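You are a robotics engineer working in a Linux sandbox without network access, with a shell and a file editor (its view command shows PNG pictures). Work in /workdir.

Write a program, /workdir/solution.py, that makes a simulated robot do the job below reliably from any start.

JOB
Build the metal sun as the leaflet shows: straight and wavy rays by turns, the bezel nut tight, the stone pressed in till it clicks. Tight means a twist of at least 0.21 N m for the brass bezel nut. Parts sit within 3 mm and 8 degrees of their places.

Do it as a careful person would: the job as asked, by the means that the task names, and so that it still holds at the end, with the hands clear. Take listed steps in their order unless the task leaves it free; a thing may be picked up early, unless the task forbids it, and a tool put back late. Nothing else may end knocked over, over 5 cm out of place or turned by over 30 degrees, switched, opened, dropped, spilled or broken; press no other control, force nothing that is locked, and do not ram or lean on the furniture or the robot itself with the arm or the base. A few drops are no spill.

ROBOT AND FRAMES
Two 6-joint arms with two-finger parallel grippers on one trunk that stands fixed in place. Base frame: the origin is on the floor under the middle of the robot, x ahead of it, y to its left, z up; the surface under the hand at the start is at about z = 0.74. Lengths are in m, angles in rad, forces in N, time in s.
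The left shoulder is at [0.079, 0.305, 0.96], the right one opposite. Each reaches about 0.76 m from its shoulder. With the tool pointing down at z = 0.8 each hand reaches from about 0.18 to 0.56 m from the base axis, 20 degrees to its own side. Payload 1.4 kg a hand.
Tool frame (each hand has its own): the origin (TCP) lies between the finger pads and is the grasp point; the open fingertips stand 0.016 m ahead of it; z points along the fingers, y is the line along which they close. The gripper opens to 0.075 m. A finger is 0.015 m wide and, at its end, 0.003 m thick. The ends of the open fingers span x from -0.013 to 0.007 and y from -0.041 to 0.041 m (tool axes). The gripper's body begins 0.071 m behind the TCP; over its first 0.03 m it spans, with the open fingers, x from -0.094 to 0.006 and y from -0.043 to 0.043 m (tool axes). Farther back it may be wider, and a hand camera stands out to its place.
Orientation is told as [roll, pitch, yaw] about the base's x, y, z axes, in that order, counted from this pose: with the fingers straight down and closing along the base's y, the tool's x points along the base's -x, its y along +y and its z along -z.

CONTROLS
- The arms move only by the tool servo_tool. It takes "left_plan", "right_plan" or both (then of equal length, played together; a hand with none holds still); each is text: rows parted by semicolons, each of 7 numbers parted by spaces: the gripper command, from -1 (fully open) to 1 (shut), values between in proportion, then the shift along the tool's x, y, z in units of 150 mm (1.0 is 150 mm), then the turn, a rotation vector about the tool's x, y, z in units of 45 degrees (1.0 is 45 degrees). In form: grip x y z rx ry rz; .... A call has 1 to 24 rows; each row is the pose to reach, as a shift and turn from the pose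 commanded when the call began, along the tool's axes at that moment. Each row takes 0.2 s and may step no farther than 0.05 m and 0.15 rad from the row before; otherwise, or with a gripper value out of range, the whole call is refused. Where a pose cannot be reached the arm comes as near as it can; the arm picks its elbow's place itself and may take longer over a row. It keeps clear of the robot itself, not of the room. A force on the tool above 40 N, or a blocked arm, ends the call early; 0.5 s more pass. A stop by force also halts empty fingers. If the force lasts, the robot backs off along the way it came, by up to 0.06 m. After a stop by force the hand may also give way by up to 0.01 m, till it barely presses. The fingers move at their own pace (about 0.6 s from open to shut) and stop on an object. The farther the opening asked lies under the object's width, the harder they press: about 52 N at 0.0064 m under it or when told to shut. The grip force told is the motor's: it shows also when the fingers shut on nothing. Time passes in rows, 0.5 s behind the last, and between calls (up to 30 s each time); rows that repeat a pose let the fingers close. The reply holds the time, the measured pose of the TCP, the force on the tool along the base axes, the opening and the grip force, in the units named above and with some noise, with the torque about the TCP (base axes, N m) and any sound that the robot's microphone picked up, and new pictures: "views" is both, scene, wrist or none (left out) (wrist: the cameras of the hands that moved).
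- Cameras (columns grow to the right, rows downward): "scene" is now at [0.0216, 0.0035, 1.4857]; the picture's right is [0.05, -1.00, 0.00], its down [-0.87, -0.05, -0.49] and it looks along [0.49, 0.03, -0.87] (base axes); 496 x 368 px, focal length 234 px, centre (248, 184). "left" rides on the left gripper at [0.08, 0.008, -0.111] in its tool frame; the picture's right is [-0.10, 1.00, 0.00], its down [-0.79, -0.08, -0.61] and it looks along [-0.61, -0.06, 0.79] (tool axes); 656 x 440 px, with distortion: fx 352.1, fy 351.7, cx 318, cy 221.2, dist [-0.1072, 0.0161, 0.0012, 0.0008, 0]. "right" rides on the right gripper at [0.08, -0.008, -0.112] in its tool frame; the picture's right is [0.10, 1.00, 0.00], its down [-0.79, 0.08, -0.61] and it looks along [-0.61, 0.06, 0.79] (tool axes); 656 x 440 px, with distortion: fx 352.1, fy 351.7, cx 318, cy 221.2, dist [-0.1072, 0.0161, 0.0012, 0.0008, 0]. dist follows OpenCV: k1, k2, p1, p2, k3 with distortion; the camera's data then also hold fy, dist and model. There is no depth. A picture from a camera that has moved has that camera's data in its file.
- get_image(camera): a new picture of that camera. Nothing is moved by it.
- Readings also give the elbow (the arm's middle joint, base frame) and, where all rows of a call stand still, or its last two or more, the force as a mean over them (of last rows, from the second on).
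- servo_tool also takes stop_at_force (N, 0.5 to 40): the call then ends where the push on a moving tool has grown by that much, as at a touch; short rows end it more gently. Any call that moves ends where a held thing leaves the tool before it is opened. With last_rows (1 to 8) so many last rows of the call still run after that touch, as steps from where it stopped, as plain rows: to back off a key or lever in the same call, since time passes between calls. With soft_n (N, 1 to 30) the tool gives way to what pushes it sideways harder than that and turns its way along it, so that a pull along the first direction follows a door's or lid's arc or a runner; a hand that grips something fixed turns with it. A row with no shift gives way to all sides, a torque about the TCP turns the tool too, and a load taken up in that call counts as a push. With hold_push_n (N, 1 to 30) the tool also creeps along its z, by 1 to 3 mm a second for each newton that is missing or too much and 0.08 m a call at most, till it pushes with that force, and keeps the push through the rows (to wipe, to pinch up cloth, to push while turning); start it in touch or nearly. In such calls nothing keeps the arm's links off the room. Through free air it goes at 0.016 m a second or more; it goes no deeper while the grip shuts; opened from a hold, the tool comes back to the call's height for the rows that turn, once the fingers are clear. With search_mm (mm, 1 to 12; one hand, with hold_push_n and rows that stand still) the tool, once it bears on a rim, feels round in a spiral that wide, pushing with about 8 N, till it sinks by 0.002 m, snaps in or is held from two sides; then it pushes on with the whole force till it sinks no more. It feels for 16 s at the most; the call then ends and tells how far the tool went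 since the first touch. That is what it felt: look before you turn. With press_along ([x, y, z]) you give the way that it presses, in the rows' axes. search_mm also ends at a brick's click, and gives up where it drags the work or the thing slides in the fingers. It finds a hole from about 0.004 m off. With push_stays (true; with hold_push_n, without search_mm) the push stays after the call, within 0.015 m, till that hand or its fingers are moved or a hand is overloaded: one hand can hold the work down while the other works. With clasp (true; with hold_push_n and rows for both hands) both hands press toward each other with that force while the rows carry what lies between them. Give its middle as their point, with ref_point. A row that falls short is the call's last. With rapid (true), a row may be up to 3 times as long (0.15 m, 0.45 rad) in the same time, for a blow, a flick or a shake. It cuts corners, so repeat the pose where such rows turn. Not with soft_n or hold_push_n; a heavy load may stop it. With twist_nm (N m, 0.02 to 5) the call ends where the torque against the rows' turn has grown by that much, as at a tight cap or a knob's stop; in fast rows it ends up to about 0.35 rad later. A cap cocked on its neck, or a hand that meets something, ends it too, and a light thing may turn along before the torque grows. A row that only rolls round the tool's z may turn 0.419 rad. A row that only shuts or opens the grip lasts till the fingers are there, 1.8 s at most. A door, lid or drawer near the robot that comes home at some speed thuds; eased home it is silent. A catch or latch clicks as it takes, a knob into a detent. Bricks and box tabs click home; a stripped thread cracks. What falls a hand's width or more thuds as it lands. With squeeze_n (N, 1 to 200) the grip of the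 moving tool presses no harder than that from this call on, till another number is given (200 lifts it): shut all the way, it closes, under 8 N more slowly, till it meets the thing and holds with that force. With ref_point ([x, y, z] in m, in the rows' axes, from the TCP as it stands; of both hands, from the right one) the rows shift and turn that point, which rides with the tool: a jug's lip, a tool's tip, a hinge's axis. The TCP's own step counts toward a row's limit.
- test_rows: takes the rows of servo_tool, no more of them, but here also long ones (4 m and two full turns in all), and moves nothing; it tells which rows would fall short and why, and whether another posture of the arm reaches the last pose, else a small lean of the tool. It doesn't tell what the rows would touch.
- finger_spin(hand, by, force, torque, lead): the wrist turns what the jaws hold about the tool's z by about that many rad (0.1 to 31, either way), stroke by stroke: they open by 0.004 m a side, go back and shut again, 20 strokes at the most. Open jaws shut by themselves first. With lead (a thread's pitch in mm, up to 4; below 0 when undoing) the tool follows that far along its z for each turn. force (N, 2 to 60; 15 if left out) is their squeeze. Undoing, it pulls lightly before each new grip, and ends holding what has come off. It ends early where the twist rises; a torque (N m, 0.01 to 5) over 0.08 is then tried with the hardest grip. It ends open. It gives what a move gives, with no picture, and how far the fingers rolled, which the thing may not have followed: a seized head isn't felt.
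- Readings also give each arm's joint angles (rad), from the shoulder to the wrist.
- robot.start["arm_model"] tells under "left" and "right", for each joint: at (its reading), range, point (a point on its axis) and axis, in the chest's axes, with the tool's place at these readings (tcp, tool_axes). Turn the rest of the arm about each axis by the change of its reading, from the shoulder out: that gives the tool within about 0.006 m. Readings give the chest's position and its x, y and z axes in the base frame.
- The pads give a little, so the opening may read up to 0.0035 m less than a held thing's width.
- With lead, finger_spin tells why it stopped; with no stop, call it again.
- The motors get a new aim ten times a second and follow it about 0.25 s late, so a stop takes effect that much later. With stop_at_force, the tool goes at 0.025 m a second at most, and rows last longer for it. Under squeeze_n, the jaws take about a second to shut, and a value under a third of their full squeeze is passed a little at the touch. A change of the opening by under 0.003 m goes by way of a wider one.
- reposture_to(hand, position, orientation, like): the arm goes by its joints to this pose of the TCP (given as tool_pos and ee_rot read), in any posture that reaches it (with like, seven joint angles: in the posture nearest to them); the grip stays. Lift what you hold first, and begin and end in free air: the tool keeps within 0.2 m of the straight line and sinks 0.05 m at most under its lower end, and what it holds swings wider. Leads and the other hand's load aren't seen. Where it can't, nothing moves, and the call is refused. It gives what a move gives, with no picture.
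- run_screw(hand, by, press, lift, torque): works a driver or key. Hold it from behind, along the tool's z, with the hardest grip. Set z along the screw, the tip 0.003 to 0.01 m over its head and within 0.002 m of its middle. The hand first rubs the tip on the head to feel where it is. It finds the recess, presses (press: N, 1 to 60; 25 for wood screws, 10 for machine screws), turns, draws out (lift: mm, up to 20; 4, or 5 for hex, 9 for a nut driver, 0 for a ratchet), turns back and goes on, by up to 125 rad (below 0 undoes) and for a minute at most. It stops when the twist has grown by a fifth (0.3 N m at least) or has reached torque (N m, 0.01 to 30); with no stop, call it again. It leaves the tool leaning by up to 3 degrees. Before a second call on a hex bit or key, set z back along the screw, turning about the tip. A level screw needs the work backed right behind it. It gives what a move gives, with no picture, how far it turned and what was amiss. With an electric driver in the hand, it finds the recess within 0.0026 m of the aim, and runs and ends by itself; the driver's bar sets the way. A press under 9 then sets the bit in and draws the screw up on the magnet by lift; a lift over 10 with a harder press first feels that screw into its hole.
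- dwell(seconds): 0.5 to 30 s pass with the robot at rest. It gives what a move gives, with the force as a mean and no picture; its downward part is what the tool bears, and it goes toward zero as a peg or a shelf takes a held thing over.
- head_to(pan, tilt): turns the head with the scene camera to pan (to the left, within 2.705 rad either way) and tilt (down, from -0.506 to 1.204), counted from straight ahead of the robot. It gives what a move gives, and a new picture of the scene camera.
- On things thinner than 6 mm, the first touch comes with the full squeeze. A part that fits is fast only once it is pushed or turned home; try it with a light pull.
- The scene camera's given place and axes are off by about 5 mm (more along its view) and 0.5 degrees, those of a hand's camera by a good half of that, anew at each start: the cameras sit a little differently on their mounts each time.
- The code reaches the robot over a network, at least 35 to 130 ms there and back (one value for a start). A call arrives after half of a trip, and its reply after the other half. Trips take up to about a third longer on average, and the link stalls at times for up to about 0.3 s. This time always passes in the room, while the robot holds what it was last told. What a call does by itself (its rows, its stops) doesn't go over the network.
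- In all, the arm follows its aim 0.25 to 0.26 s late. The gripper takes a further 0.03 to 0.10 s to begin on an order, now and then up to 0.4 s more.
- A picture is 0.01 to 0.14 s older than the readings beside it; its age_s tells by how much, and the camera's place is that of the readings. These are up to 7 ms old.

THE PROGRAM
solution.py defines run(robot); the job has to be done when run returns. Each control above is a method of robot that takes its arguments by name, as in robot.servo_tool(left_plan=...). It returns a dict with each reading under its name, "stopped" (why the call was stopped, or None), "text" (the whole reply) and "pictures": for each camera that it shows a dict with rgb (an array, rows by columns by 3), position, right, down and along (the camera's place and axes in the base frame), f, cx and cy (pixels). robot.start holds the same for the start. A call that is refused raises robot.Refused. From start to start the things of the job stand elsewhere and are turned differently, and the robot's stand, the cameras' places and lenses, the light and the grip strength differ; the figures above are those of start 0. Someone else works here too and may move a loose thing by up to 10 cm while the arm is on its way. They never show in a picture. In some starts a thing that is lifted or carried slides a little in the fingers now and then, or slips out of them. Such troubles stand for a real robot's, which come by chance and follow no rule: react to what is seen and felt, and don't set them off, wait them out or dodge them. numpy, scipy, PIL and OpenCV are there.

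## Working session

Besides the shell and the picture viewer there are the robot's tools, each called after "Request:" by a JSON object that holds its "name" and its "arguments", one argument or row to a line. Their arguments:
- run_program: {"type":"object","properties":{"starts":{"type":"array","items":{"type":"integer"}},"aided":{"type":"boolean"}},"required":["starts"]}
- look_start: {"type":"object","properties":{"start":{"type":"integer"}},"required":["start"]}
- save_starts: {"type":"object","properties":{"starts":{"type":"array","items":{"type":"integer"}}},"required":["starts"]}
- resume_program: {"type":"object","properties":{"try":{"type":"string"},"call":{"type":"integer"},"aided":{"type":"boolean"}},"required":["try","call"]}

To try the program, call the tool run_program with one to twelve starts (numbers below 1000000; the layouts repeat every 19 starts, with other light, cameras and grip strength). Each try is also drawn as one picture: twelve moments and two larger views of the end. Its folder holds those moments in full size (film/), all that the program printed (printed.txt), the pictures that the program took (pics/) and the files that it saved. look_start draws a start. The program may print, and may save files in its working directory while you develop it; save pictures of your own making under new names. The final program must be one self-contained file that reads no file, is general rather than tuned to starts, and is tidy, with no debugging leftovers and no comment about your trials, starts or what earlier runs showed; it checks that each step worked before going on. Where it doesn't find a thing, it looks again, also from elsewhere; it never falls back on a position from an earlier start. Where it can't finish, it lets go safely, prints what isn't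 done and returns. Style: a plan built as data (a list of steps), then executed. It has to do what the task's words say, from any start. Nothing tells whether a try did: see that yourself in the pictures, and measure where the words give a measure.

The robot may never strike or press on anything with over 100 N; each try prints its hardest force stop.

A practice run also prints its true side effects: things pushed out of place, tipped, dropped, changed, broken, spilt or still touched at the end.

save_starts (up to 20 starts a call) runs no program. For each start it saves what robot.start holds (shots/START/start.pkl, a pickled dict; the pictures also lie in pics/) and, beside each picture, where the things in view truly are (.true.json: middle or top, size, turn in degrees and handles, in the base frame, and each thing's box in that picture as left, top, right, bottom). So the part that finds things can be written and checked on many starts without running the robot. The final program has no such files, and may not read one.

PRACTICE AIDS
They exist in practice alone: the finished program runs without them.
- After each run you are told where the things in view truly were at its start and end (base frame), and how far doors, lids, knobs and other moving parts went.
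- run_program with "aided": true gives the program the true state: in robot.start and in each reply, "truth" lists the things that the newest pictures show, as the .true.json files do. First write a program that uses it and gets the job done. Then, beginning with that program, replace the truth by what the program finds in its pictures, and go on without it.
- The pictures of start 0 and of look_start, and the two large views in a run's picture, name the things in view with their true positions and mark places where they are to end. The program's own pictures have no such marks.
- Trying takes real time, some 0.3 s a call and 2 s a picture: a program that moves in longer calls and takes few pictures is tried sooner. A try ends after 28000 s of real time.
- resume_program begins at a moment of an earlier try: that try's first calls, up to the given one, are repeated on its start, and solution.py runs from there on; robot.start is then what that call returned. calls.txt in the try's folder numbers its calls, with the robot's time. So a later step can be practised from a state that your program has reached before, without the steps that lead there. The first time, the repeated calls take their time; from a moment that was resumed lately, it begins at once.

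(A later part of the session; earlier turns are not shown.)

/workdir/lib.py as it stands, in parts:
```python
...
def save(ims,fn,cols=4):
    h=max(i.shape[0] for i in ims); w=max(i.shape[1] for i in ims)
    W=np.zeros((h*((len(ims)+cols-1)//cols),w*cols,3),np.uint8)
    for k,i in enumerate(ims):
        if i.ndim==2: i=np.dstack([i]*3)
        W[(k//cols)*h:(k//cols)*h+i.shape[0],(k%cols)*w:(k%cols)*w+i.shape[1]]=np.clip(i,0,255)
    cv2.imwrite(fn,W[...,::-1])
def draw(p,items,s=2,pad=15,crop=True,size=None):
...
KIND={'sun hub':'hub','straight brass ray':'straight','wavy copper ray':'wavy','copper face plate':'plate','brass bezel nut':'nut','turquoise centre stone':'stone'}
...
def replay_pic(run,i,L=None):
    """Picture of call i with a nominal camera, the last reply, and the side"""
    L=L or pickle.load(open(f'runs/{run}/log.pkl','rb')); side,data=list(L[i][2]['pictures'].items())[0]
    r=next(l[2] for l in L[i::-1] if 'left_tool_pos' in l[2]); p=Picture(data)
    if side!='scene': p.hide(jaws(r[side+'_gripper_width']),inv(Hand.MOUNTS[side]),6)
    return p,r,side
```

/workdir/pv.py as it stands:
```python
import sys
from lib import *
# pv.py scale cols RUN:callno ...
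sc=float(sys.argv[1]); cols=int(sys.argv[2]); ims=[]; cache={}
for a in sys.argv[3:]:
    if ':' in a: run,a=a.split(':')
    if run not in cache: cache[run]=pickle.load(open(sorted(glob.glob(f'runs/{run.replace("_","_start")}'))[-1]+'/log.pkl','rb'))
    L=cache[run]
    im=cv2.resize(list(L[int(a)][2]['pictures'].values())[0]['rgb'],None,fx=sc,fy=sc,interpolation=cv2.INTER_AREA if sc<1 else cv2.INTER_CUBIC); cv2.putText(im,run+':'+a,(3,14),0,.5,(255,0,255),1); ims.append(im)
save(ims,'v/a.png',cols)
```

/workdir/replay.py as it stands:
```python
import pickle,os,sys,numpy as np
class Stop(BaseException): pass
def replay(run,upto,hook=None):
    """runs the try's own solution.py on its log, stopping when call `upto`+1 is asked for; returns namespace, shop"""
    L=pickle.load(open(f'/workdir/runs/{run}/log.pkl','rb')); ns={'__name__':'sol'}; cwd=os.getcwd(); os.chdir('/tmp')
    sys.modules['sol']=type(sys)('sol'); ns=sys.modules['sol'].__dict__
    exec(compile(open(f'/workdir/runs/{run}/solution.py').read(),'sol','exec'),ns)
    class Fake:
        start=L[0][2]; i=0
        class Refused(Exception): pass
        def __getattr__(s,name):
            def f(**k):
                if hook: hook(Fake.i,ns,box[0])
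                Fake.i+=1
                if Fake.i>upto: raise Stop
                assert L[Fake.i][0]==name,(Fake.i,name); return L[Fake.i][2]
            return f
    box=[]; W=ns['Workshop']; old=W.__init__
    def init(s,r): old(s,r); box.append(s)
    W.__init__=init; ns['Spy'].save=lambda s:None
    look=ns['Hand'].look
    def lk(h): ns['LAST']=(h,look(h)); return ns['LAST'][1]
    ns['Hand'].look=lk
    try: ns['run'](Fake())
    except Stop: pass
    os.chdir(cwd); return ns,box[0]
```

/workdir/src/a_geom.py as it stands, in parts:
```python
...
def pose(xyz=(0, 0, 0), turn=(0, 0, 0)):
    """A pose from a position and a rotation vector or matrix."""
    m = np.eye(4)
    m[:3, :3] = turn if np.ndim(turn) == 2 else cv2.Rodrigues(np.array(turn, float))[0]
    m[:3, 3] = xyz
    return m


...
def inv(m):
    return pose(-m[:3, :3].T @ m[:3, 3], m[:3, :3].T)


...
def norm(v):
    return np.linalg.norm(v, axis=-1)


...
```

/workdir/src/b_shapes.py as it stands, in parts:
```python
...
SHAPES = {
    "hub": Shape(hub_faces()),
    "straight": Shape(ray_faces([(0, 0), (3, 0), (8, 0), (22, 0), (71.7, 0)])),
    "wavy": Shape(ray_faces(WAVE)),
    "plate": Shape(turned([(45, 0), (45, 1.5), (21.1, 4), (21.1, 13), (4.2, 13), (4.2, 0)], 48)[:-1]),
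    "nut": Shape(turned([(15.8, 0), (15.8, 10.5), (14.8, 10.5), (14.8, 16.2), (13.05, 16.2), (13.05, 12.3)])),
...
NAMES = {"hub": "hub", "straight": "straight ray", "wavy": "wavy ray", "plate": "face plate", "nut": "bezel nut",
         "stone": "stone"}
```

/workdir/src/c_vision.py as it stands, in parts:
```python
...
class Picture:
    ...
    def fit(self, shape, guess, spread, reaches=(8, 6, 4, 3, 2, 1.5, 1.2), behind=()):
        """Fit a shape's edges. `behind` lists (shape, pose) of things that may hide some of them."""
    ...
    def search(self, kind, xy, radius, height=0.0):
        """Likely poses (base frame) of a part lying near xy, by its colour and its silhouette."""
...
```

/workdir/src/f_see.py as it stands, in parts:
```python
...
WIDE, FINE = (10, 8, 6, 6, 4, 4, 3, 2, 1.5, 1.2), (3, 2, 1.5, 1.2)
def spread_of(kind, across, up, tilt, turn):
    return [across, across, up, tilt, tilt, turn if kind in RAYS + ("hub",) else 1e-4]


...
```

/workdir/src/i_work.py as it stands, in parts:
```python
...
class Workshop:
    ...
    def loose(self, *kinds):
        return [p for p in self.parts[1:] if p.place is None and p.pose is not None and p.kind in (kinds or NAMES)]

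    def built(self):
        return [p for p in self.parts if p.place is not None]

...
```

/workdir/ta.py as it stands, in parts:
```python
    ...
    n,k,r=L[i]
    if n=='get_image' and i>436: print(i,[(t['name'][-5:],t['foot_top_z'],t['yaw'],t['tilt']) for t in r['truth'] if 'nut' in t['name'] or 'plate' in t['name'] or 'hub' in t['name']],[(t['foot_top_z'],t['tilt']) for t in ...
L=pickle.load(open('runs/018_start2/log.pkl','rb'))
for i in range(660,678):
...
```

```bash
cd /workdir && python - <<'E'
from lib import *
# things that moved without being near a gripper
for f in sorted(glob.glob('runs/018_*/log.pkl')):
    L=pickle.load(open(f,'rb')); last=None
    for i,(n,k,r) in enumerate(L):
        if n in('head_to','start'):
            T=[(KIND[t['name']],np.array(t['centre'][:2]),t['yaw']) for t in r['truth'] if t['name'] in KIND]
            if last:
                gone=[a for a in last if min([norm(a[1]-b[1]) for b in T if b[0]==a[0]]+[9])>.008]
                new=[b for b in T if min([norm(a[1]-b[1]) for a in last if b[0]==a[0]]+[9])>.008]
                if len(gone)>1: print(f[9:-8],i,[(a[0][:4],*(a[1]*1e3).round().astype(int).tolist()) for a in gone],'->',[(a[0][:4],*(a[1]*1e3).round().astype(int).tolist()) for a in new])
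            last=T
E
grep -h -B1 "isn't where it should" runs/018_*/dbg.txt | grep -c TROUBLE; grep -c . runs/018_*/printed.txt; cat runs/018_start{1,2,4,7,10,12,16}/printed.txt
```

```text
start1 112 [('hub', 452, -28), ('wavy', 624, -157), ('stra', 507, -261), ('wavy', 425, -347), ('stra', 634, -41), ('wavy', 692, 150), ('wavy', 524, -129), ('nut', 509, -409)] -> [('hub', 489, -357), ('wavy', 558, -208), ('stra', 428, -214), ('wavy', 427, -109), ('stra', 548, -83), ('wavy', 598, 152), ('wavy', 535, -155), ('nut', 411, -177)]
start1 365 [('wavy', 558, -208), ('wavy', 535, -155)] -> [('wavy', 453, -297), ('wavy', 527, -155)]
start10 72 [('hub', 597, 27), ('wavy', 587, -155), ('nut', 491, -326)] -> [('hub', 425, -370), ('wavy', 537, -162), ('nut', 358, -206)]
start11 64 [('hub', 436, -35), ('wavy', 303, -149)] -> [('hub', 328, -145), ('wavy', 405, -417)]
start11 91 [('stra', 283, 8), ('stra', 275, -279)] -> [('stra', 403, -128), ('stra', 292, -309)]
start12 79 [('hub', 592, 140), ('wavy', 654, -35), ('wavy', 467, 158), ('wavy', 644, 363)] -> [('hub', 425, 172), ('wavy', 563, -80), ('wavy', 428, 440), ('wavy', 600, 353)]
start15 49 [('hub', 369, 44), ('wavy', 398, 245)] -> [('hub', 426, 36), ('wavy', 383, 174)]
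start16 61 [('hub', 525, 133), ('wavy', 342, 241)] -> [('hub', 343, 181), ('wavy', 474, 416)]
start16 147 [('stra', 343, -106), ('wavy', 307, 20)] -> [('stra', 313, 111), ('wavy', 324, 4)]
start2 70 [('hub', 439, 40), ('wavy', 586, 83), ('plat', 370, 293)] -> [('hub', 392, 383), ('wavy', 522, 105), ('plat', 529, 553)]
start4 58 [('wavy', 623, 23), ('nut', 469, -435), ('ston', 606, -405)] -> [('wavy', 518, -27), ('nut', 567, -278)]
start4 205 [('stra', 618, -97), ('ston', 606, -405)] -> [('stra', 620, -22)]
start4 256 [('stra', 620, -22), ('wavy', 518, -27)] -> [('stra', 345, -374), ('wavy', 501, -27), ('ston', 606, -405)]
start5 61 [('hub', 591, 13), ('stra', 617, -181)] -> [('hub', 419, -310), ('stra', 563, -185)]
start6 52 [('hub', 448, 51), ('ston', 431, -377)] -> [('hub', 483, 114)]
start7 52 [('hub', 547, 78), ('stra', 536, -36), ('nut', 447, -144)] -> [('hub', 484, -308), ('stra', 540, -51), ('nut', 402, -258)]
start7 651 [('wavy', 418, -333), ('stra', 556, -283), ('wavy', 486, -380), ('stra', 440, -371), ('wavy', 551, -327), ('stra', 530, -369), ('wavy', 523, -249)] -> [('wavy', 413, -326), ('stra', 556, -294), ('wavy', 476, -380), ('stra', 432, -366), ('wavy', 546, -337), ('stra', 520, -375), ('wavy', 528, -256)]
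start9 73 [('hub', 564, -85), ('stra', 669, -74), ('ston', 529, -366)] -> [('hub', 434, -389), ('stra', 602, -147), ('ston', 434, -225)]
start9 606 [('stra', 478, -452), ('stra', 434, -313), ('wavy', 433, -461), ('stra', 388, -451), ('wavy', 501, -411), ('stra', 507, -367), ('wavy', 474, -332)] -> [('stra', 466, -460), ('stra', 442, -318), ('wavy', 422, -464), ('stra', 379, -449), ('wavy', 494, -424), ('stra', 506, -382), ('wavy', 479, -343)]
10
runs/018_start1/printed.txt:2
runs/018_start10/printed.txt:2
runs/018_start11/printed.txt:10
runs/018_start12/printed.txt:2
runs/018_start15/printed.txt:9
runs/018_start16/printed.txt:2
runs/018_start2/printed.txt:2
runs/018_start4/printed.txt:4
runs/018_start5/printed.txt:9
runs/018_start6/printed.txt:38
runs/018_start7/printed.txt:4
runs/018_start9/printed.txt:9
Trouble (put a straight ray into pocket 5): the right arm was stopped: stopped in row 1 (right hand): the held thing left the tool; the commanded pose is now the measured one.
The sun is built: the nut is tightened with 0.35 N m, and the stone has clicked.
Trouble (put a straight ray into pocket 5): the straight ray doesn't go into its place.
The sun is built: the nut is tightened with 0.34 N m, and the stone has clicked.
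Trouble (set the hub where it can be worked on): the bezel nut isn't where it should be.
Trouble (set the hub where it can be worked on): not found: bezel nut.
Trouble (put a straight ray into pocket 5): the straight ray isn't where it should be.
The sun is built: the nut is tightened with 0.35 N m, and the stone has clicked.
Trouble (put a straight ray into pocket 1): the bezel nut isn't where it should be.
Trouble (put a straight ray into pocket 3): the straight ray isn't where it should be.
Trouble (set the stone on the bezel): the stone isn't where it should be.
The sun is built: the nut is tightened with 0.37 N m, and the stone has clicked.
Trouble (put a straight ray into pocket 5): the straight ray isn't where it should be.
The sun is built: the nut is tightened with 0.39 N m, and the stone has clicked.
Trouble (put a straight ray into pocket 9): a pose is out of the left arm's reach.
The sun is built: the nut is tightened with 0.37 N m, and the stone has clicked.
Trouble (put a wavy ray into pocket 6): the left arm was stopped: stopped in row 7 (left hand): the held thing left the tool; the commanded pose is now the measured one.
The sun is built: the nut is tightened with 0.35 N m, and the stone has clicked.
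```

```bash
cd /workdir && python - <<'E'
import glob,numpy as np,pickle,collections
np.set_printoptions(suppress=True,linewidth=200,precision=2)
S=[];R=collections.defaultdict(list)
for f in sorted(glob.glob('runs/018_*/dbg.txt')):
    take=''
    for l in open(f):
        if l.startswith('take'): take=l.split()
        if l.startswith('SUNK'):
            w=l.replace('[',' ').replace(']',' ').replace(',',' ').split(); S.append((round(float(w[4])-float(w[3]),1),float(w[7]),f[14:-8],take[2][:2]+take[3]+('B' if 'B' in take else '')))
        if l.startswith('sits') and 'start5' not in f:
            w=l.replace('[',' ').replace(']',' ').split(); R[w[1]].append(np.array(w[2:9],float))
S.sort(); print(len(S)); print(S[:36]); print(S[-5:])
for k,v in R.items():
    v=np.array(v); print(k,len(v)); print(np.percentile(v,[0,1,5,50,95,99,100],axis=0))
E
```

```text
125
[(-10.3, 18.2, '2', 'st0B'), (-10.2, 14.1, '5', 'st0B'), (-10.2, 19.8, '5', 'st0B'), (-8.5, 10.5, '2', 'st0B'), (-6.0, 3.3, '11', 'st24'), (-4.4, 5.8, '9', 'st0'), (-4.4, 6.7, '5', 'st0B'), (-3.4, 5.1, '10', 'st24B'), (-3.4, 9.3, '2', 'st0B'), (-3.2, 1.5, '9', 'wa0'), (-2.9, 8.2, '2', 'st0B'), (-2.7, 6.8, '5', 'st0B'), (-2.6, 6.5, '4', 'st0B'), (-2.6, 8.1, '2', 'st0B'), (-2.6, 8.6, '2', 'st0B'), (-2.6, 9.2, '2', 'st0B'), (-2.5, 5.8, '9', 'st0B'), (-2.5, 8.2, '2', 'st0B'), (-2.1, 5.9, '5', 'st0B'), (-2.0, 6.4, '4', 'st0B'), (-1.8, 6.6, '2', 'st0B'), (-1.8, 10.8, '16', 'st0B'), (-1.6, 4.5, '5', 'st0B'), (-1.3, 1.2, '11', 'st24'), (-1.3, 4.4, '4', 'st24'), (-1.1, 4.6, '2', 'wa24B'), (-1.0, 2.9, '1', 'wa0B'), (-1.0, 4.2, '7', 'st0B'), (-0.8, 0.8, '6', 'st0'), (-0.8, 1.7, '9', 'pl0'), (-0.8, 4.3, '9', 'wa0B'), (-0.8, 7.2, '5', 'st0'), (-0.7, 3.1, '11', 'st0'), (-0.7, 3.7, '1', 'st12'), (-0.7, 3.9, '2', 'st0'), (-0.7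, 4.0, '2', 'st0')]
[(1.0, 3.6, '6', 'wa0'), (1.1, 2.5, '10', 'st24B'), (1.2, 4.6, '6', 'wa0B'), (1.4, 2.7, '7', 'wa0'), (1.9, 3.5, '4', 'st0B')]
straight 505
[[-2.2  -1.   -1.3  -2.   -0.9  -1.1   0.77]
 [-2.1  -0.7  -1.   -1.69 -0.7  -0.8   0.8 ]
 [-1.   -0.4  -0.6  -0.7  -0.4  -0.5   0.86]
 [ 0.3   0.   -0.1   0.1   0.2   0.1   0.97]
 [ 1.1   0.4   0.7   0.9   0.7   1.38  1.  ]
 [ 1.3   0.5   0.9   1.4   1.    2.    1.  ]
 [ 1.4   0.6   1.2   1.6   1.4   2.6   1.  ]]
wavy 248
[[-1.3  -0.7  -1.3  -1.8  -1.1  -1.9   0.81]
 [-1.2  -0.65 -1.1  -1.51 -0.7  -1.51  0.83]
 [-0.9  -0.56 -0.8  -0.7  -0.46 -0.7   0.88]
 [ 0.   -0.1  -0.3  -0.1   0.2   0.    0.95]
 [ 0.86  0.3   0.2   0.5   0.5   1.7   1.  ]
 [ 1.4   0.4   0.5   1.1   0.75  2.5   1.  ]
 [ 2.    0.5   0.7   1.2   0.9   2.6   1.  ]]
plate 22
[[ 0.    0.   -1.9  -1.4  -1.5   0.    0.49]
 [ 0.    0.   -1.73 -1.36 -1.44  0.    0.49]
 [ 0.    0.   -1.09 -1.19 -1.2   0.    0.49]
 [ 0.    0.    0.05 -0.05  0.15  0.    0.58]
 [-0.   -0.    1.79  1.09  1.08  0.    0.7 ]
 [-0.   -0.    2.19  1.34  1.18  0.    0.72]
 [ 0.    0.    2.3   1.4   1.2   0.    0.72]]
nut 117
[[ 0.    0.   -1.4  -0.9  -1.6   0.    0.58]
 [ 0.    0.   -1.4  -0.9  -1.58  0.    0.59]
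 [ 0.   -0.   -0.92 -0.72 -1.12 -0.    0.64]
 [ 0.    0.    2.5   0.1   0.1   0.    0.72]
 [ 0.    0.    5.9   1.1   0.8   0.    0.9 ]
 [-0.    0.    6.38  1.48  1.15 -0.    0.92]
 [ 0.    0.    6.8   2.    1.3   0.    0.93]]
stone 14
[[-0.2  -0.7  -1.2  -0.5  -0.2   0.    0.84]
 [-0.17 -0.66 -1.19 -0.49 -0.2   0.    0.85]
 [-0.07 -0.51 -1.14 -0.43 -0.2   0.    0.87]
 [ 0.6   0.    0.6  -0.15  0.3  -0.    0.95]
 [ 0.93  0.43  1.51  0.13  0.6   0.    0.99]
 [ 0.99  0.49  1.82  0.19  0.6  -0.    1.  ]
 [ 1.    0.5   1.9   0.2   0.6   0.    1.  ]]
```

```bash
cd /workdir && python - <<'E'
from lib import *
import re
for f in sorted(glob.glob('runs/018_*/dbg.txt')):
    L=None
    for l in open(f):
        if l.startswith('# pic'): pic=int(l.split()[2])
        if l.startswith('TROUBLE') and 'should be' in l:
            L=L or pickle.load(open(f[:-7]+'log.pkl','rb')); kind=[k for k,n in NAMES.items() if n in l][0]
            j=max(i for i in range(pic) if L[i][0]=='head_to')
            T=lambda i:[(t['centre'][:2],t['yaw']) for t in L[i][2]['truth'] if KIND.get(t['name'])==kind]
            print(f[9:-8],pic,kind,'moved:',[t for t in T(pic) if min([norm(np.subtract(t[0],u[0])) for u in T(j)]+[9])>.005], 'clock',L[pic][2].get('clock'))
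    
L=pickle.load(open('runs/018_start2/log.pkl','rb'))
print([(i,l[0],l[2]['heard']) for i,l in enumerate(L) if l[2].get('heard')], L[-1][2].keys(), [l[2].keys() for l in L if l[0]=='get_image'][0])
import collections
C=collections.Counter()
for f in glob.glob('runs/01[2-8]_*/dbg.txt'):
    for l in open(f):
        if 'heard' in l: C[l.split()[2]+l[l.index('heard'):].strip()[:40]]+=1
print(C)
E
```

```text
start10 137 straight moved: [] clock None
start11 110 straight moved: [([0.31, 0.169], 82.0)] clock None
start15 47 hub moved: [([0.426, 0.036], 101.0)] clock None
start4 55 nut moved: [([0.567, -0.278], 114.0)] clock None
start4 203 straight moved: [([0.62, -0.022], 30.0)] clock None
start5 403 straight moved: [] clock None
start6 291 wavy moved: [] clock None
start7 64 nut moved: [([0.428, -0.121], 22.0)] clock None
start7 98 straight moved: [([0.67, 0.003], -157.0)] clock None
start7 653 stone moved: [] clock None
[(666, 'servo_tool', 'snap'), (668, 'servo_tool', 'pop')] dict_keys(['stopped', 'text', 'clock', 'left_tool_pos', 'left_ee_rot', 'left_force', 'left_moment', 'left_gripper_width', 'left_gripper_force', 'left_joint angles', 'left_elbow', 'right_tool_pos', 'right_ee_rot', 'right_force', 'right_moment', 'right_gripper_width', 'right_gripper_force', 'right_joint angles', 'right_elbow', "left joints allow a turn about the tool's z of", 'chest position', 'chest axes', 'head pan, tilt', 'truth', 'pictures']) dict_keys(['stopped', 'text', 'taken', 'truth', 'pictures'])
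Counter({"servo_toolheard': 'snap'}": 8, "servo_toolheard': 'pop'}": 1})
```

```bash
cd /workdir && python pv.py 0.7 3 018_10:137 018_5:403 018_7:653 018_4:57 018_4:60 018_15:62;  grep -v descend runs/018_start4/dbg.txt | sed -n '34,75p' | cut -c1-120
```

```text
measure r wavy [632.4  -1.3 739.    0.1  -0.1 100.2] 0.93 0
rake r wavy [638.  21. 751.] [535. -36. 751.] 45.0
# pic 43
measure r wavy [524.9 -55.6 739.9  -0.   -0.1  94.8] 0.9 0
site right [ 0.422 -0.4  ]
# pic 46
measure r nut [ 470.6 -438.4  740.5   -0.2    0.1    0.2] 0.99 0
take r nut 0  0.0307
# pic 55
TROUBLE the bezel nut isn't where it should be
===== set the hub where it can be worked on 55
# 58 head_to None {}
# pic 61
# pic 63
# pic 65
# pic 67
# pic 69
# pic 71
# pic 73
# pic 75
measure r straight [507.3  10.8 739.9  -0.   -0.   64.9] 0.92 0
# pic 77
# pic 79
# pic 84
# pic 86
# pic 88
survey 12 [1.1 3.2] ['nut']
TROUBLE not found: bezel nut
===== set the hub where it can be worked on 88
# 90 head_to None {}
# pic 92
measure r nut [ 570.2 -283.   737.3    0.1    0.     0.1] 0.9 1
survey 12 [1.8 0.6] []
# pic 95
measure r hub [465.2 -76.3 739.8   0.1   0.2  15.8] 0.95 1
take r hub 0  0.007
# pic 103
measure r hub [ 417.8 -398.7  740.1   -0.1    0.   -51.6] 0.93 0
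# pic 105
measure r hub [ 417.3 -400.2  740.4    0.1    0.1  -52.2] 0.94 5
# pic 107
measure r hub [ 418.5 -398.8  740.    -0.     0.1   20.3] 0.98 0Traceback (most recent call last):
  File "/workdir/pv.py", line 9, in <module>
    im=cv2.resize(list(L[int(a)][2]['pictures'].values())[0]['rgb'],None,fx=sc,fy=sc,interpolation=cv2.INTER_AREA if sc<1 else cv2.INTER_CUBIC); cv2.putText(im,run+':'+a,(3,14),0,.5,(255,0,255),1); ims.append(im)
                  ~~~~~~~~~~~~~~~~~~~~~~~~~~~~~~~~~~~~~~~^^^
IndexError: list index out of range
```

```bash
cd /workdir && python pv.py 0.7 3 018_10:137 018_5:403 018_7:653 018_4:55 018_4:58 018_4:61; python - <<'E'
from lib import *
L=pickle.load(open('runs/018_start4/log.pkl','rb'))
for i in range(46,60):
    n,k,r=L[i]; print(i,n,r.get('right_tool_pos'),r.get('right_gripper_width'),r.get('right_force'),[(t['centre'],t['foot_top_z'],t['tilt']) for t in r.get('truth',[]) if 'nut' in t['name']])
print([ (t['centre']) for t in L[-1][2].get('truth',[]) if 'nut' in t['name']])
E
```

```text
46 get_image None None None [([0.469, -0.435, 0.748], [0.74, 0.756], 0)]
47 servo_tool [0.4698, -0.435, 0.7595] 0.0499 [0.0, -0.4, 1.1] [([0.469, -0.435, 0.748], [0.74, 0.756], 0)]
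48 servo_tool [0.4693, -0.4345, 0.7578] 0.0307 [-1.6, -1.1, 2.3] [([0.469, -0.435, 0.748], [0.74, 0.756], 0)]
49 servo_tool [0.4656, -0.4336, 0.7645] 0.0307 [-0.3, -0.5, -1.2] [([0.465, -0.434, 0.754], [0.745, 0.762], 1)]
50 servo_tool [0.5436, -0.3146, 0.7653] 0.0307 [8.9, -0.1, -1.6] [([0.542, -0.316, 0.755], [0.747, 0.764], 0)]
51 servo_tool [0.5666, -0.2767, 0.763] 0.0307 [6.6, 0.2, -2.1] [([0.567, -0.279, 0.754], [0.746, 0.762], 0)]
52 servo_tool [0.5667, -0.2764, 0.7556] 0.0307 [-2.8, -0.8, 2.7] [([0.568, -0.278, 0.748], [0.74, 0.756], 1)]
53 servo_tool [0.5673, -0.2776, 0.7564] 0.0418 [0.6, -0.8, 0.2] [([0.568, -0.278, 0.748], [0.74, 0.756], 0)]
54 servo_tool [0.564, -0.2773, 0.7818] 0.0418 [1.3, -0.7, -0.8] [([0.567, -0.278, 0.748], [0.74, 0.756], 0)]
55 get_image None None None [([0.567, -0.278, 0.748], [0.74, 0.756], 0)]
56 servo_tool [0.3202, -0.3669, 0.902] 0.0418 [-0.7, 0.4, -0.4] [([0.567, -0.278, 0.748], [0.74, 0.756], 0)]
57 servo_tool [0.1696, -0.4234, 0.9506] 0.0418 [2.0, 0.3, 0.2] [([0.567, -0.278, 0.748], [0.74, 0.756], 0)]
58 head_to [0.1696, -0.4234, 0.9506] 0.0418 [1.7, -1.2, 0.7] [([0.567, -0.278, 0.748], [0.74, 0.756], 0)]
59 servo_tool [0.5516, -0.2976, 0.8298] 0.0749 [-6.3, -0.3, -0.6] [([0.567, -0.278, 0.748], [0.74, 0.756], 0)]
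[[0.416, -0.395, 0.769]]
```

View /workdir/v/a.png

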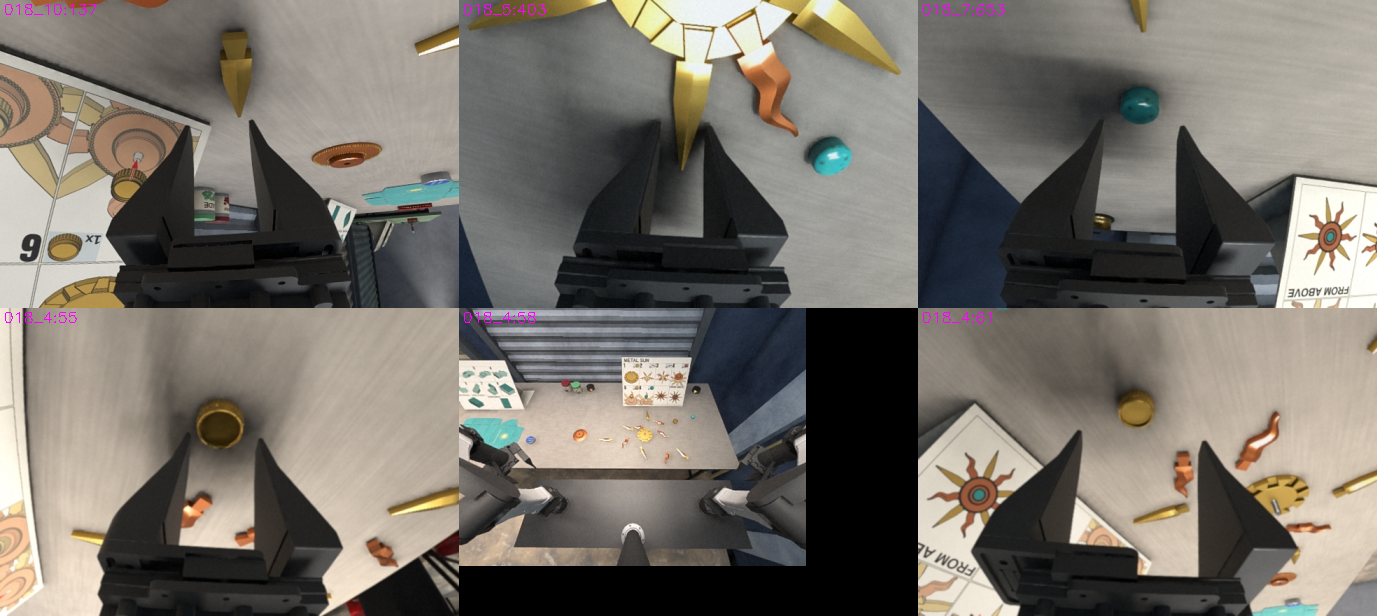

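```bash
cd /workdir && cat > te.py <<'E'
from lib import *
ims=[]
for run,i,kind in ('018_start4',55,'nut'),('018_start4',61,'nut'),('018_start4',46,'nut'),('018_start7',653,'stone'),('018_start10',137,'straight'),('018_start6',291,'wavy'):
    L=pickle.load(open(f'runs/{run}/log.pkl','rb')); p,r,side=replay_pic(run,i,L)
    t=min((t for t in L[i][2]['truth'] if KIND.get(t['name'])==kind),key=lambda t:norm(np.subtract(t['centre'][:2],r[side+'_tool_pos'][:2])))
    G=p.search(kind,np.array(t['centre'][:2]),0.04); F=[]
    for g in G:
        for sc in 1,.92,1.08:
            g2=inv(p.camera)@g; g2[:3,3]*=sc
            F.append(p.fit(SHAPES[kind],g2,spread_of(kind,.005,.01,.05,.1),WIDE))
    print(run,i,len(G),[(round(f.share,2),int(f.score)) for f in F])
    if F:
        f=max(F,key=lambda f:f.score); im=draw(p,[(SHAPES[kind],f.pose)],size=420,pad=8); ims.append(im)
save(ims,'v/a.png',3)
E
python te.py
```

```text
018_start4 55 1 [(np.float64(0.61), 223), (np.float64(0.61), 281), (np.float64(0.54), 207)]
018_start4 61 1 [(np.float64(0.67), 192), (np.float64(0.47), 119), (np.float64(0.5), 133)]
018_start4 46 1 [(np.float64(0.98), 516), (np.float64(0.81), 410), (np.float64(0.98), 515)]
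018_start7 653 1 [(np.float64(0.34), 46), (np.float64(0.52), 65), (np.float64(0.39), 39)]
018_start10 137 5 [(np.float64(0.31), 144), (np.float64(0.24), 115), (np.float64(0.31), 137), (np.float64(0.26), 105), (np.float64(0.25), 106), (np.float64(0.38), 109), (np.float64(0.28), 68), (np.float64(0.26), 64), (np.float64(0.25), 67), (np.float64(0.17), 43), (np.float64(0.3), 90), (np.float64(0.16), 45), (np.float64(0.12), 30), (np.float64(0.17), 35), (np.float64(0.14), 28)]
018_start6 291 0 []
```

View /workdir/v/a.png

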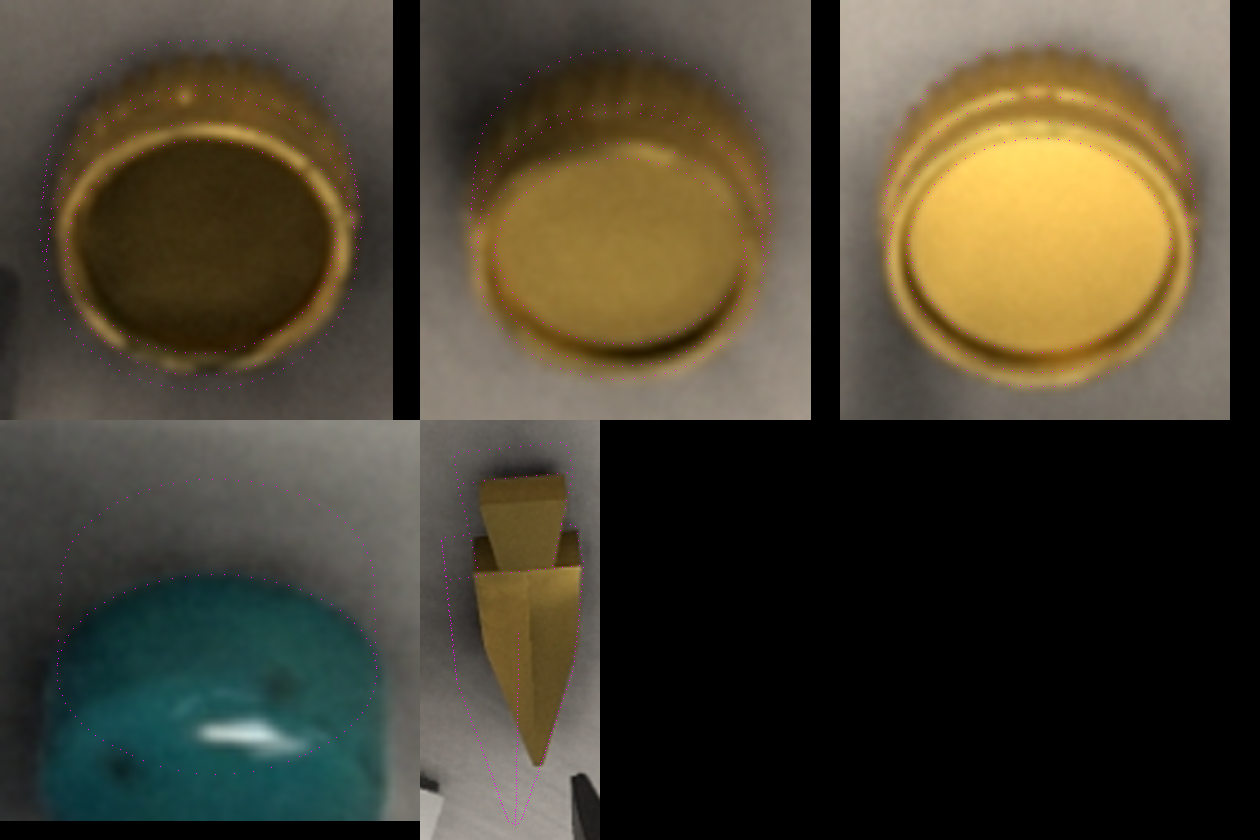

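```bash
cd /workdir && cat > tc.py <<'E'
# collect sightings from replays: v/set_RUN.pkl
import sys,pickle,numpy as np
import replay as R
out=[]
run=sys.argv[1]
def hook(i,ns,shop):
    if 'hooked' not in ns:
        ns['hooked']=1; oldh=ns['measure_held']; oldm=ns['measure']; olds=ns['Workshop'].track_sun
        def base(what,picture):
            hand=ns['LAST'][0]
            e=dict(what=what,run=run,call=hook.i+1,camera=picture.camera.copy(),mount=hand.mount.copy(),width=hand.width,side=hand.side,hub=None if shop.hub.pose is None else shop.hub.pose.copy(),built=[(p.kind,p.place.copy()) for p in shop.built()],
                   held=hand.part and (hand.part.kind,hand.held.copy()),others=[(p.kind,p.pose.copy()) for p in shop.loose()])
            out.append(e); return e
        def mh(hand,picture):
            e=base('held',picture); e['first']=hand.held is not getattr(hand,'_last',None); oldh(hand,picture); e['after']=hand.held.copy(); hand._last=hand.held
        def m(hand,picture,part,xy,radius,taken=()):
            e=base('measure',picture); e.update(kind=part.kind,xy=xy,radius=radius,taken=taken,expected=part.pose); e['ok']=oldm(hand,picture,part,xy,radius,taken); e['after']=part.pose; return e['ok']
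        def ts(s,picture,loosely=False):
            e=base('sun',picture); e['ok']=False; r=olds(s,picture,loosely); e['ok']=True; e['after']=r; return r
        ns['measure_held']=mh; ns['measure']=m; ns['Workshop'].track_sun=ts
    hook.i=i
try: R.replay(run,10000,hook)
except Exception as e: print(run,'ended',repr(e)[:100])
pickle.dump(out,open(f'/workdir/v/set_{run}.pkl','wb')); print(run,len(out))
E
rm v/held_*; (for s in 4 7 10 6 9 5 11 15 12 16 1 2; do echo 018_start$s; done | OMP_NUM_THREADS=1 OPENBLAS_NUM_THREADS=1 nohup xargs -P2 -n1 python tc.py > v/tc.log 2>&1 &) ; python - <<'E'
from lib import *
L=pickle.load(open('runs/018_start9/log.pkl','rb'))
import re
for l in open('runs/018_start9/dbg.txt'):
    if l.startswith(('TWIST','sits nut','PULL')): print(l.strip()[:200])
E
grep -h -A1 TWIST runs/018_start{1,2,4,12}/dbg.txt | grep TWIST | cut -c1-200
```

```text
PULL 1.3 [-0.5, 0.1, 0.2]
sits nut [ 0.  -0.   5.4  0.2  0.5  0. ] 0.77
sits nut [ 0.  -0.   4.9  0.3  0.3  0. ] 0.65
sits nut [-0.   0.   4.2  0.5  0.4 -0. ] 0.66
sits nut [ 0.  -0.   3.7  0.7  0.5 -0. ] 0.64
sits nut [ 0.  -0.   3.2  0.6  0.3  0. ] 0.7
sits nut [ 0.  -0.   2.7  0.3  0.4  0. ] 0.7
sits nut [ 0.  -0.   2.2  0.5  0.3  0. ] 0.65
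sits nut [ 0.  -0.   1.7  0.4  0.2  0. ] 0.66
sits nut [ 0.  -0.   1.   0.8  0.8  0. ] 0.66
sits nut [ 0.  -0.   0.4  0.7  0.7  0. ] 0.73
TWIST [-0.01 -0.   -0.03 -0.01 -0.01 -0.    0.01  0.01  0.04  0.01  0.01  0.02  0.04 -0.02 -0.01 -0.02  0.04 -0.01] [0.05 0.05 0.07 0.03 0.07 0.03 0.08 0.07 0.07 0.04] 0.182
sits nut [-0.   0.  -0.   0.5  0.4  0. ] 0.66
TWIST [-0.04  0.01  0.02 -0.   -0.    0.04  0.12  0.13  0.22  0.26  0.28  0.36  0.18  0.1   0.1   0.13  0.07  0.07] [0.05 0.05 0.07 0.03 0.07 0.03 0.08 0.07 0.07 0.04] -0.096
TWIST [-0.02 -0.01  0.04  0.    0.02  0.06  0.03  0.02  0.02  0.05  0.02  0.02  0.    0.04  0.02  0.11  0.24  0.34] [0.05 0.11 0.04 0.05 0.04 0.05 0.03 0.07 0.07 0.02 0.06 0.04] -0.033
TWIST [0.06 0.13 0.15 0.23 0.3  0.37 0.39] [0.05 0.11 0.04 0.05 0.04 0.05 0.03 0.07 0.07 0.02 0.06 0.04] -1.232
TWIST [0.07 0.1  0.19 0.19 0.19 0.21 0.2  0.23 0.3  0.31 0.36 0.35] [ 0.05  0.07  0.08  0.04  0.06  0.    0.06  0.03  0.06  0.07  0.04  0.07 -0.1 ] 1.178
TWIST [ 0.02  0.02 -0.02  0.05  0.02 -0.02 -0.02  0.02  0.04  0.12  0.12  0.05  0.08  0.08  0.08  0.02  0.04  0.08] [0.05 0.08 0.07 0.09 0.02 0.06 0.07 0.06 0.05 0.08] 0.028
TWIST [ 0.04  0.04  0.01  0.04  0.01 -0.01 -0.02  0.02 -0.02  0.04  0.01 -0.01 -0.01  0.01  0.04  0.01  0.04  0.02] [0.05 0.08 0.07 0.09 0.02 0.06 0.07 0.06 0.05 0.08] 0.14
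TWIST [ 0.02 -0.01  0.02  0.02  0.02  0.02 -0.01  0.02  0.05  0.04 -0.02  0.01  0.04  0.02  0.02  0.01  0.01 -0.02] [0.05 0.08 0.07 0.09 0.02 0.06 0.07 0.06 0.05 0.08] 0.119
TWIST [-0.04 -0.02  0.02  0.01 -0.02  0.01  0.02  0.04  0.01  0.02  0.11  0.08  0.04  0.01 -0.01  0.02  0.02  0.05] [0.05 0.08 0.07 0.09 0.02 0.06 0.07 0.06 0.05 0.08] 0.101
TWIST [0.06 0.04 0.02 0.01 0.02 0.01 0.04 0.05 0.06 0.11 0.12 0.2  0.22 0.3  0.38 0.4 ] [0.05 0.08 0.07 0.09 0.02 0.06 0.07 0.06 0.05 0.08] -0.398
TWIST [0.14 0.11 0.19 0.17 0.19 0.23 0.28 0.25 0.27 0.3  0.32 0.37 0.42] [ 0.05  0.05  0.09  0.06  0.07  0.07  0.07  0.08  0.04  0.06  0.05  0.06 -0.05] 1.103
```

```bash
cd /workdir && cp -r src src_018 && cat sub.py && cat v/tc.log | grep -v Trouble
```

```text
def sub(f,a,b):
    f='/workdir/src/'+f if '/' not in f else f
    s=open(f).read(); assert s.count(a)==1,(f,a,s.count(a)); open(f,'w').write(s.replace(a,b))
def between(f,a,z,b):
    """replace from the start of a up to (not including) z"""
    f='/workdir/src/'+f if '/' not in f else f
    s=open(f).read(); assert s.count(a)==1,(f,a,s.count(a)); i=s.index(a); j=s.index(z,i+1) if z else len(s)
    open(f,'w').write(s[:i]+b+s[j:])
```

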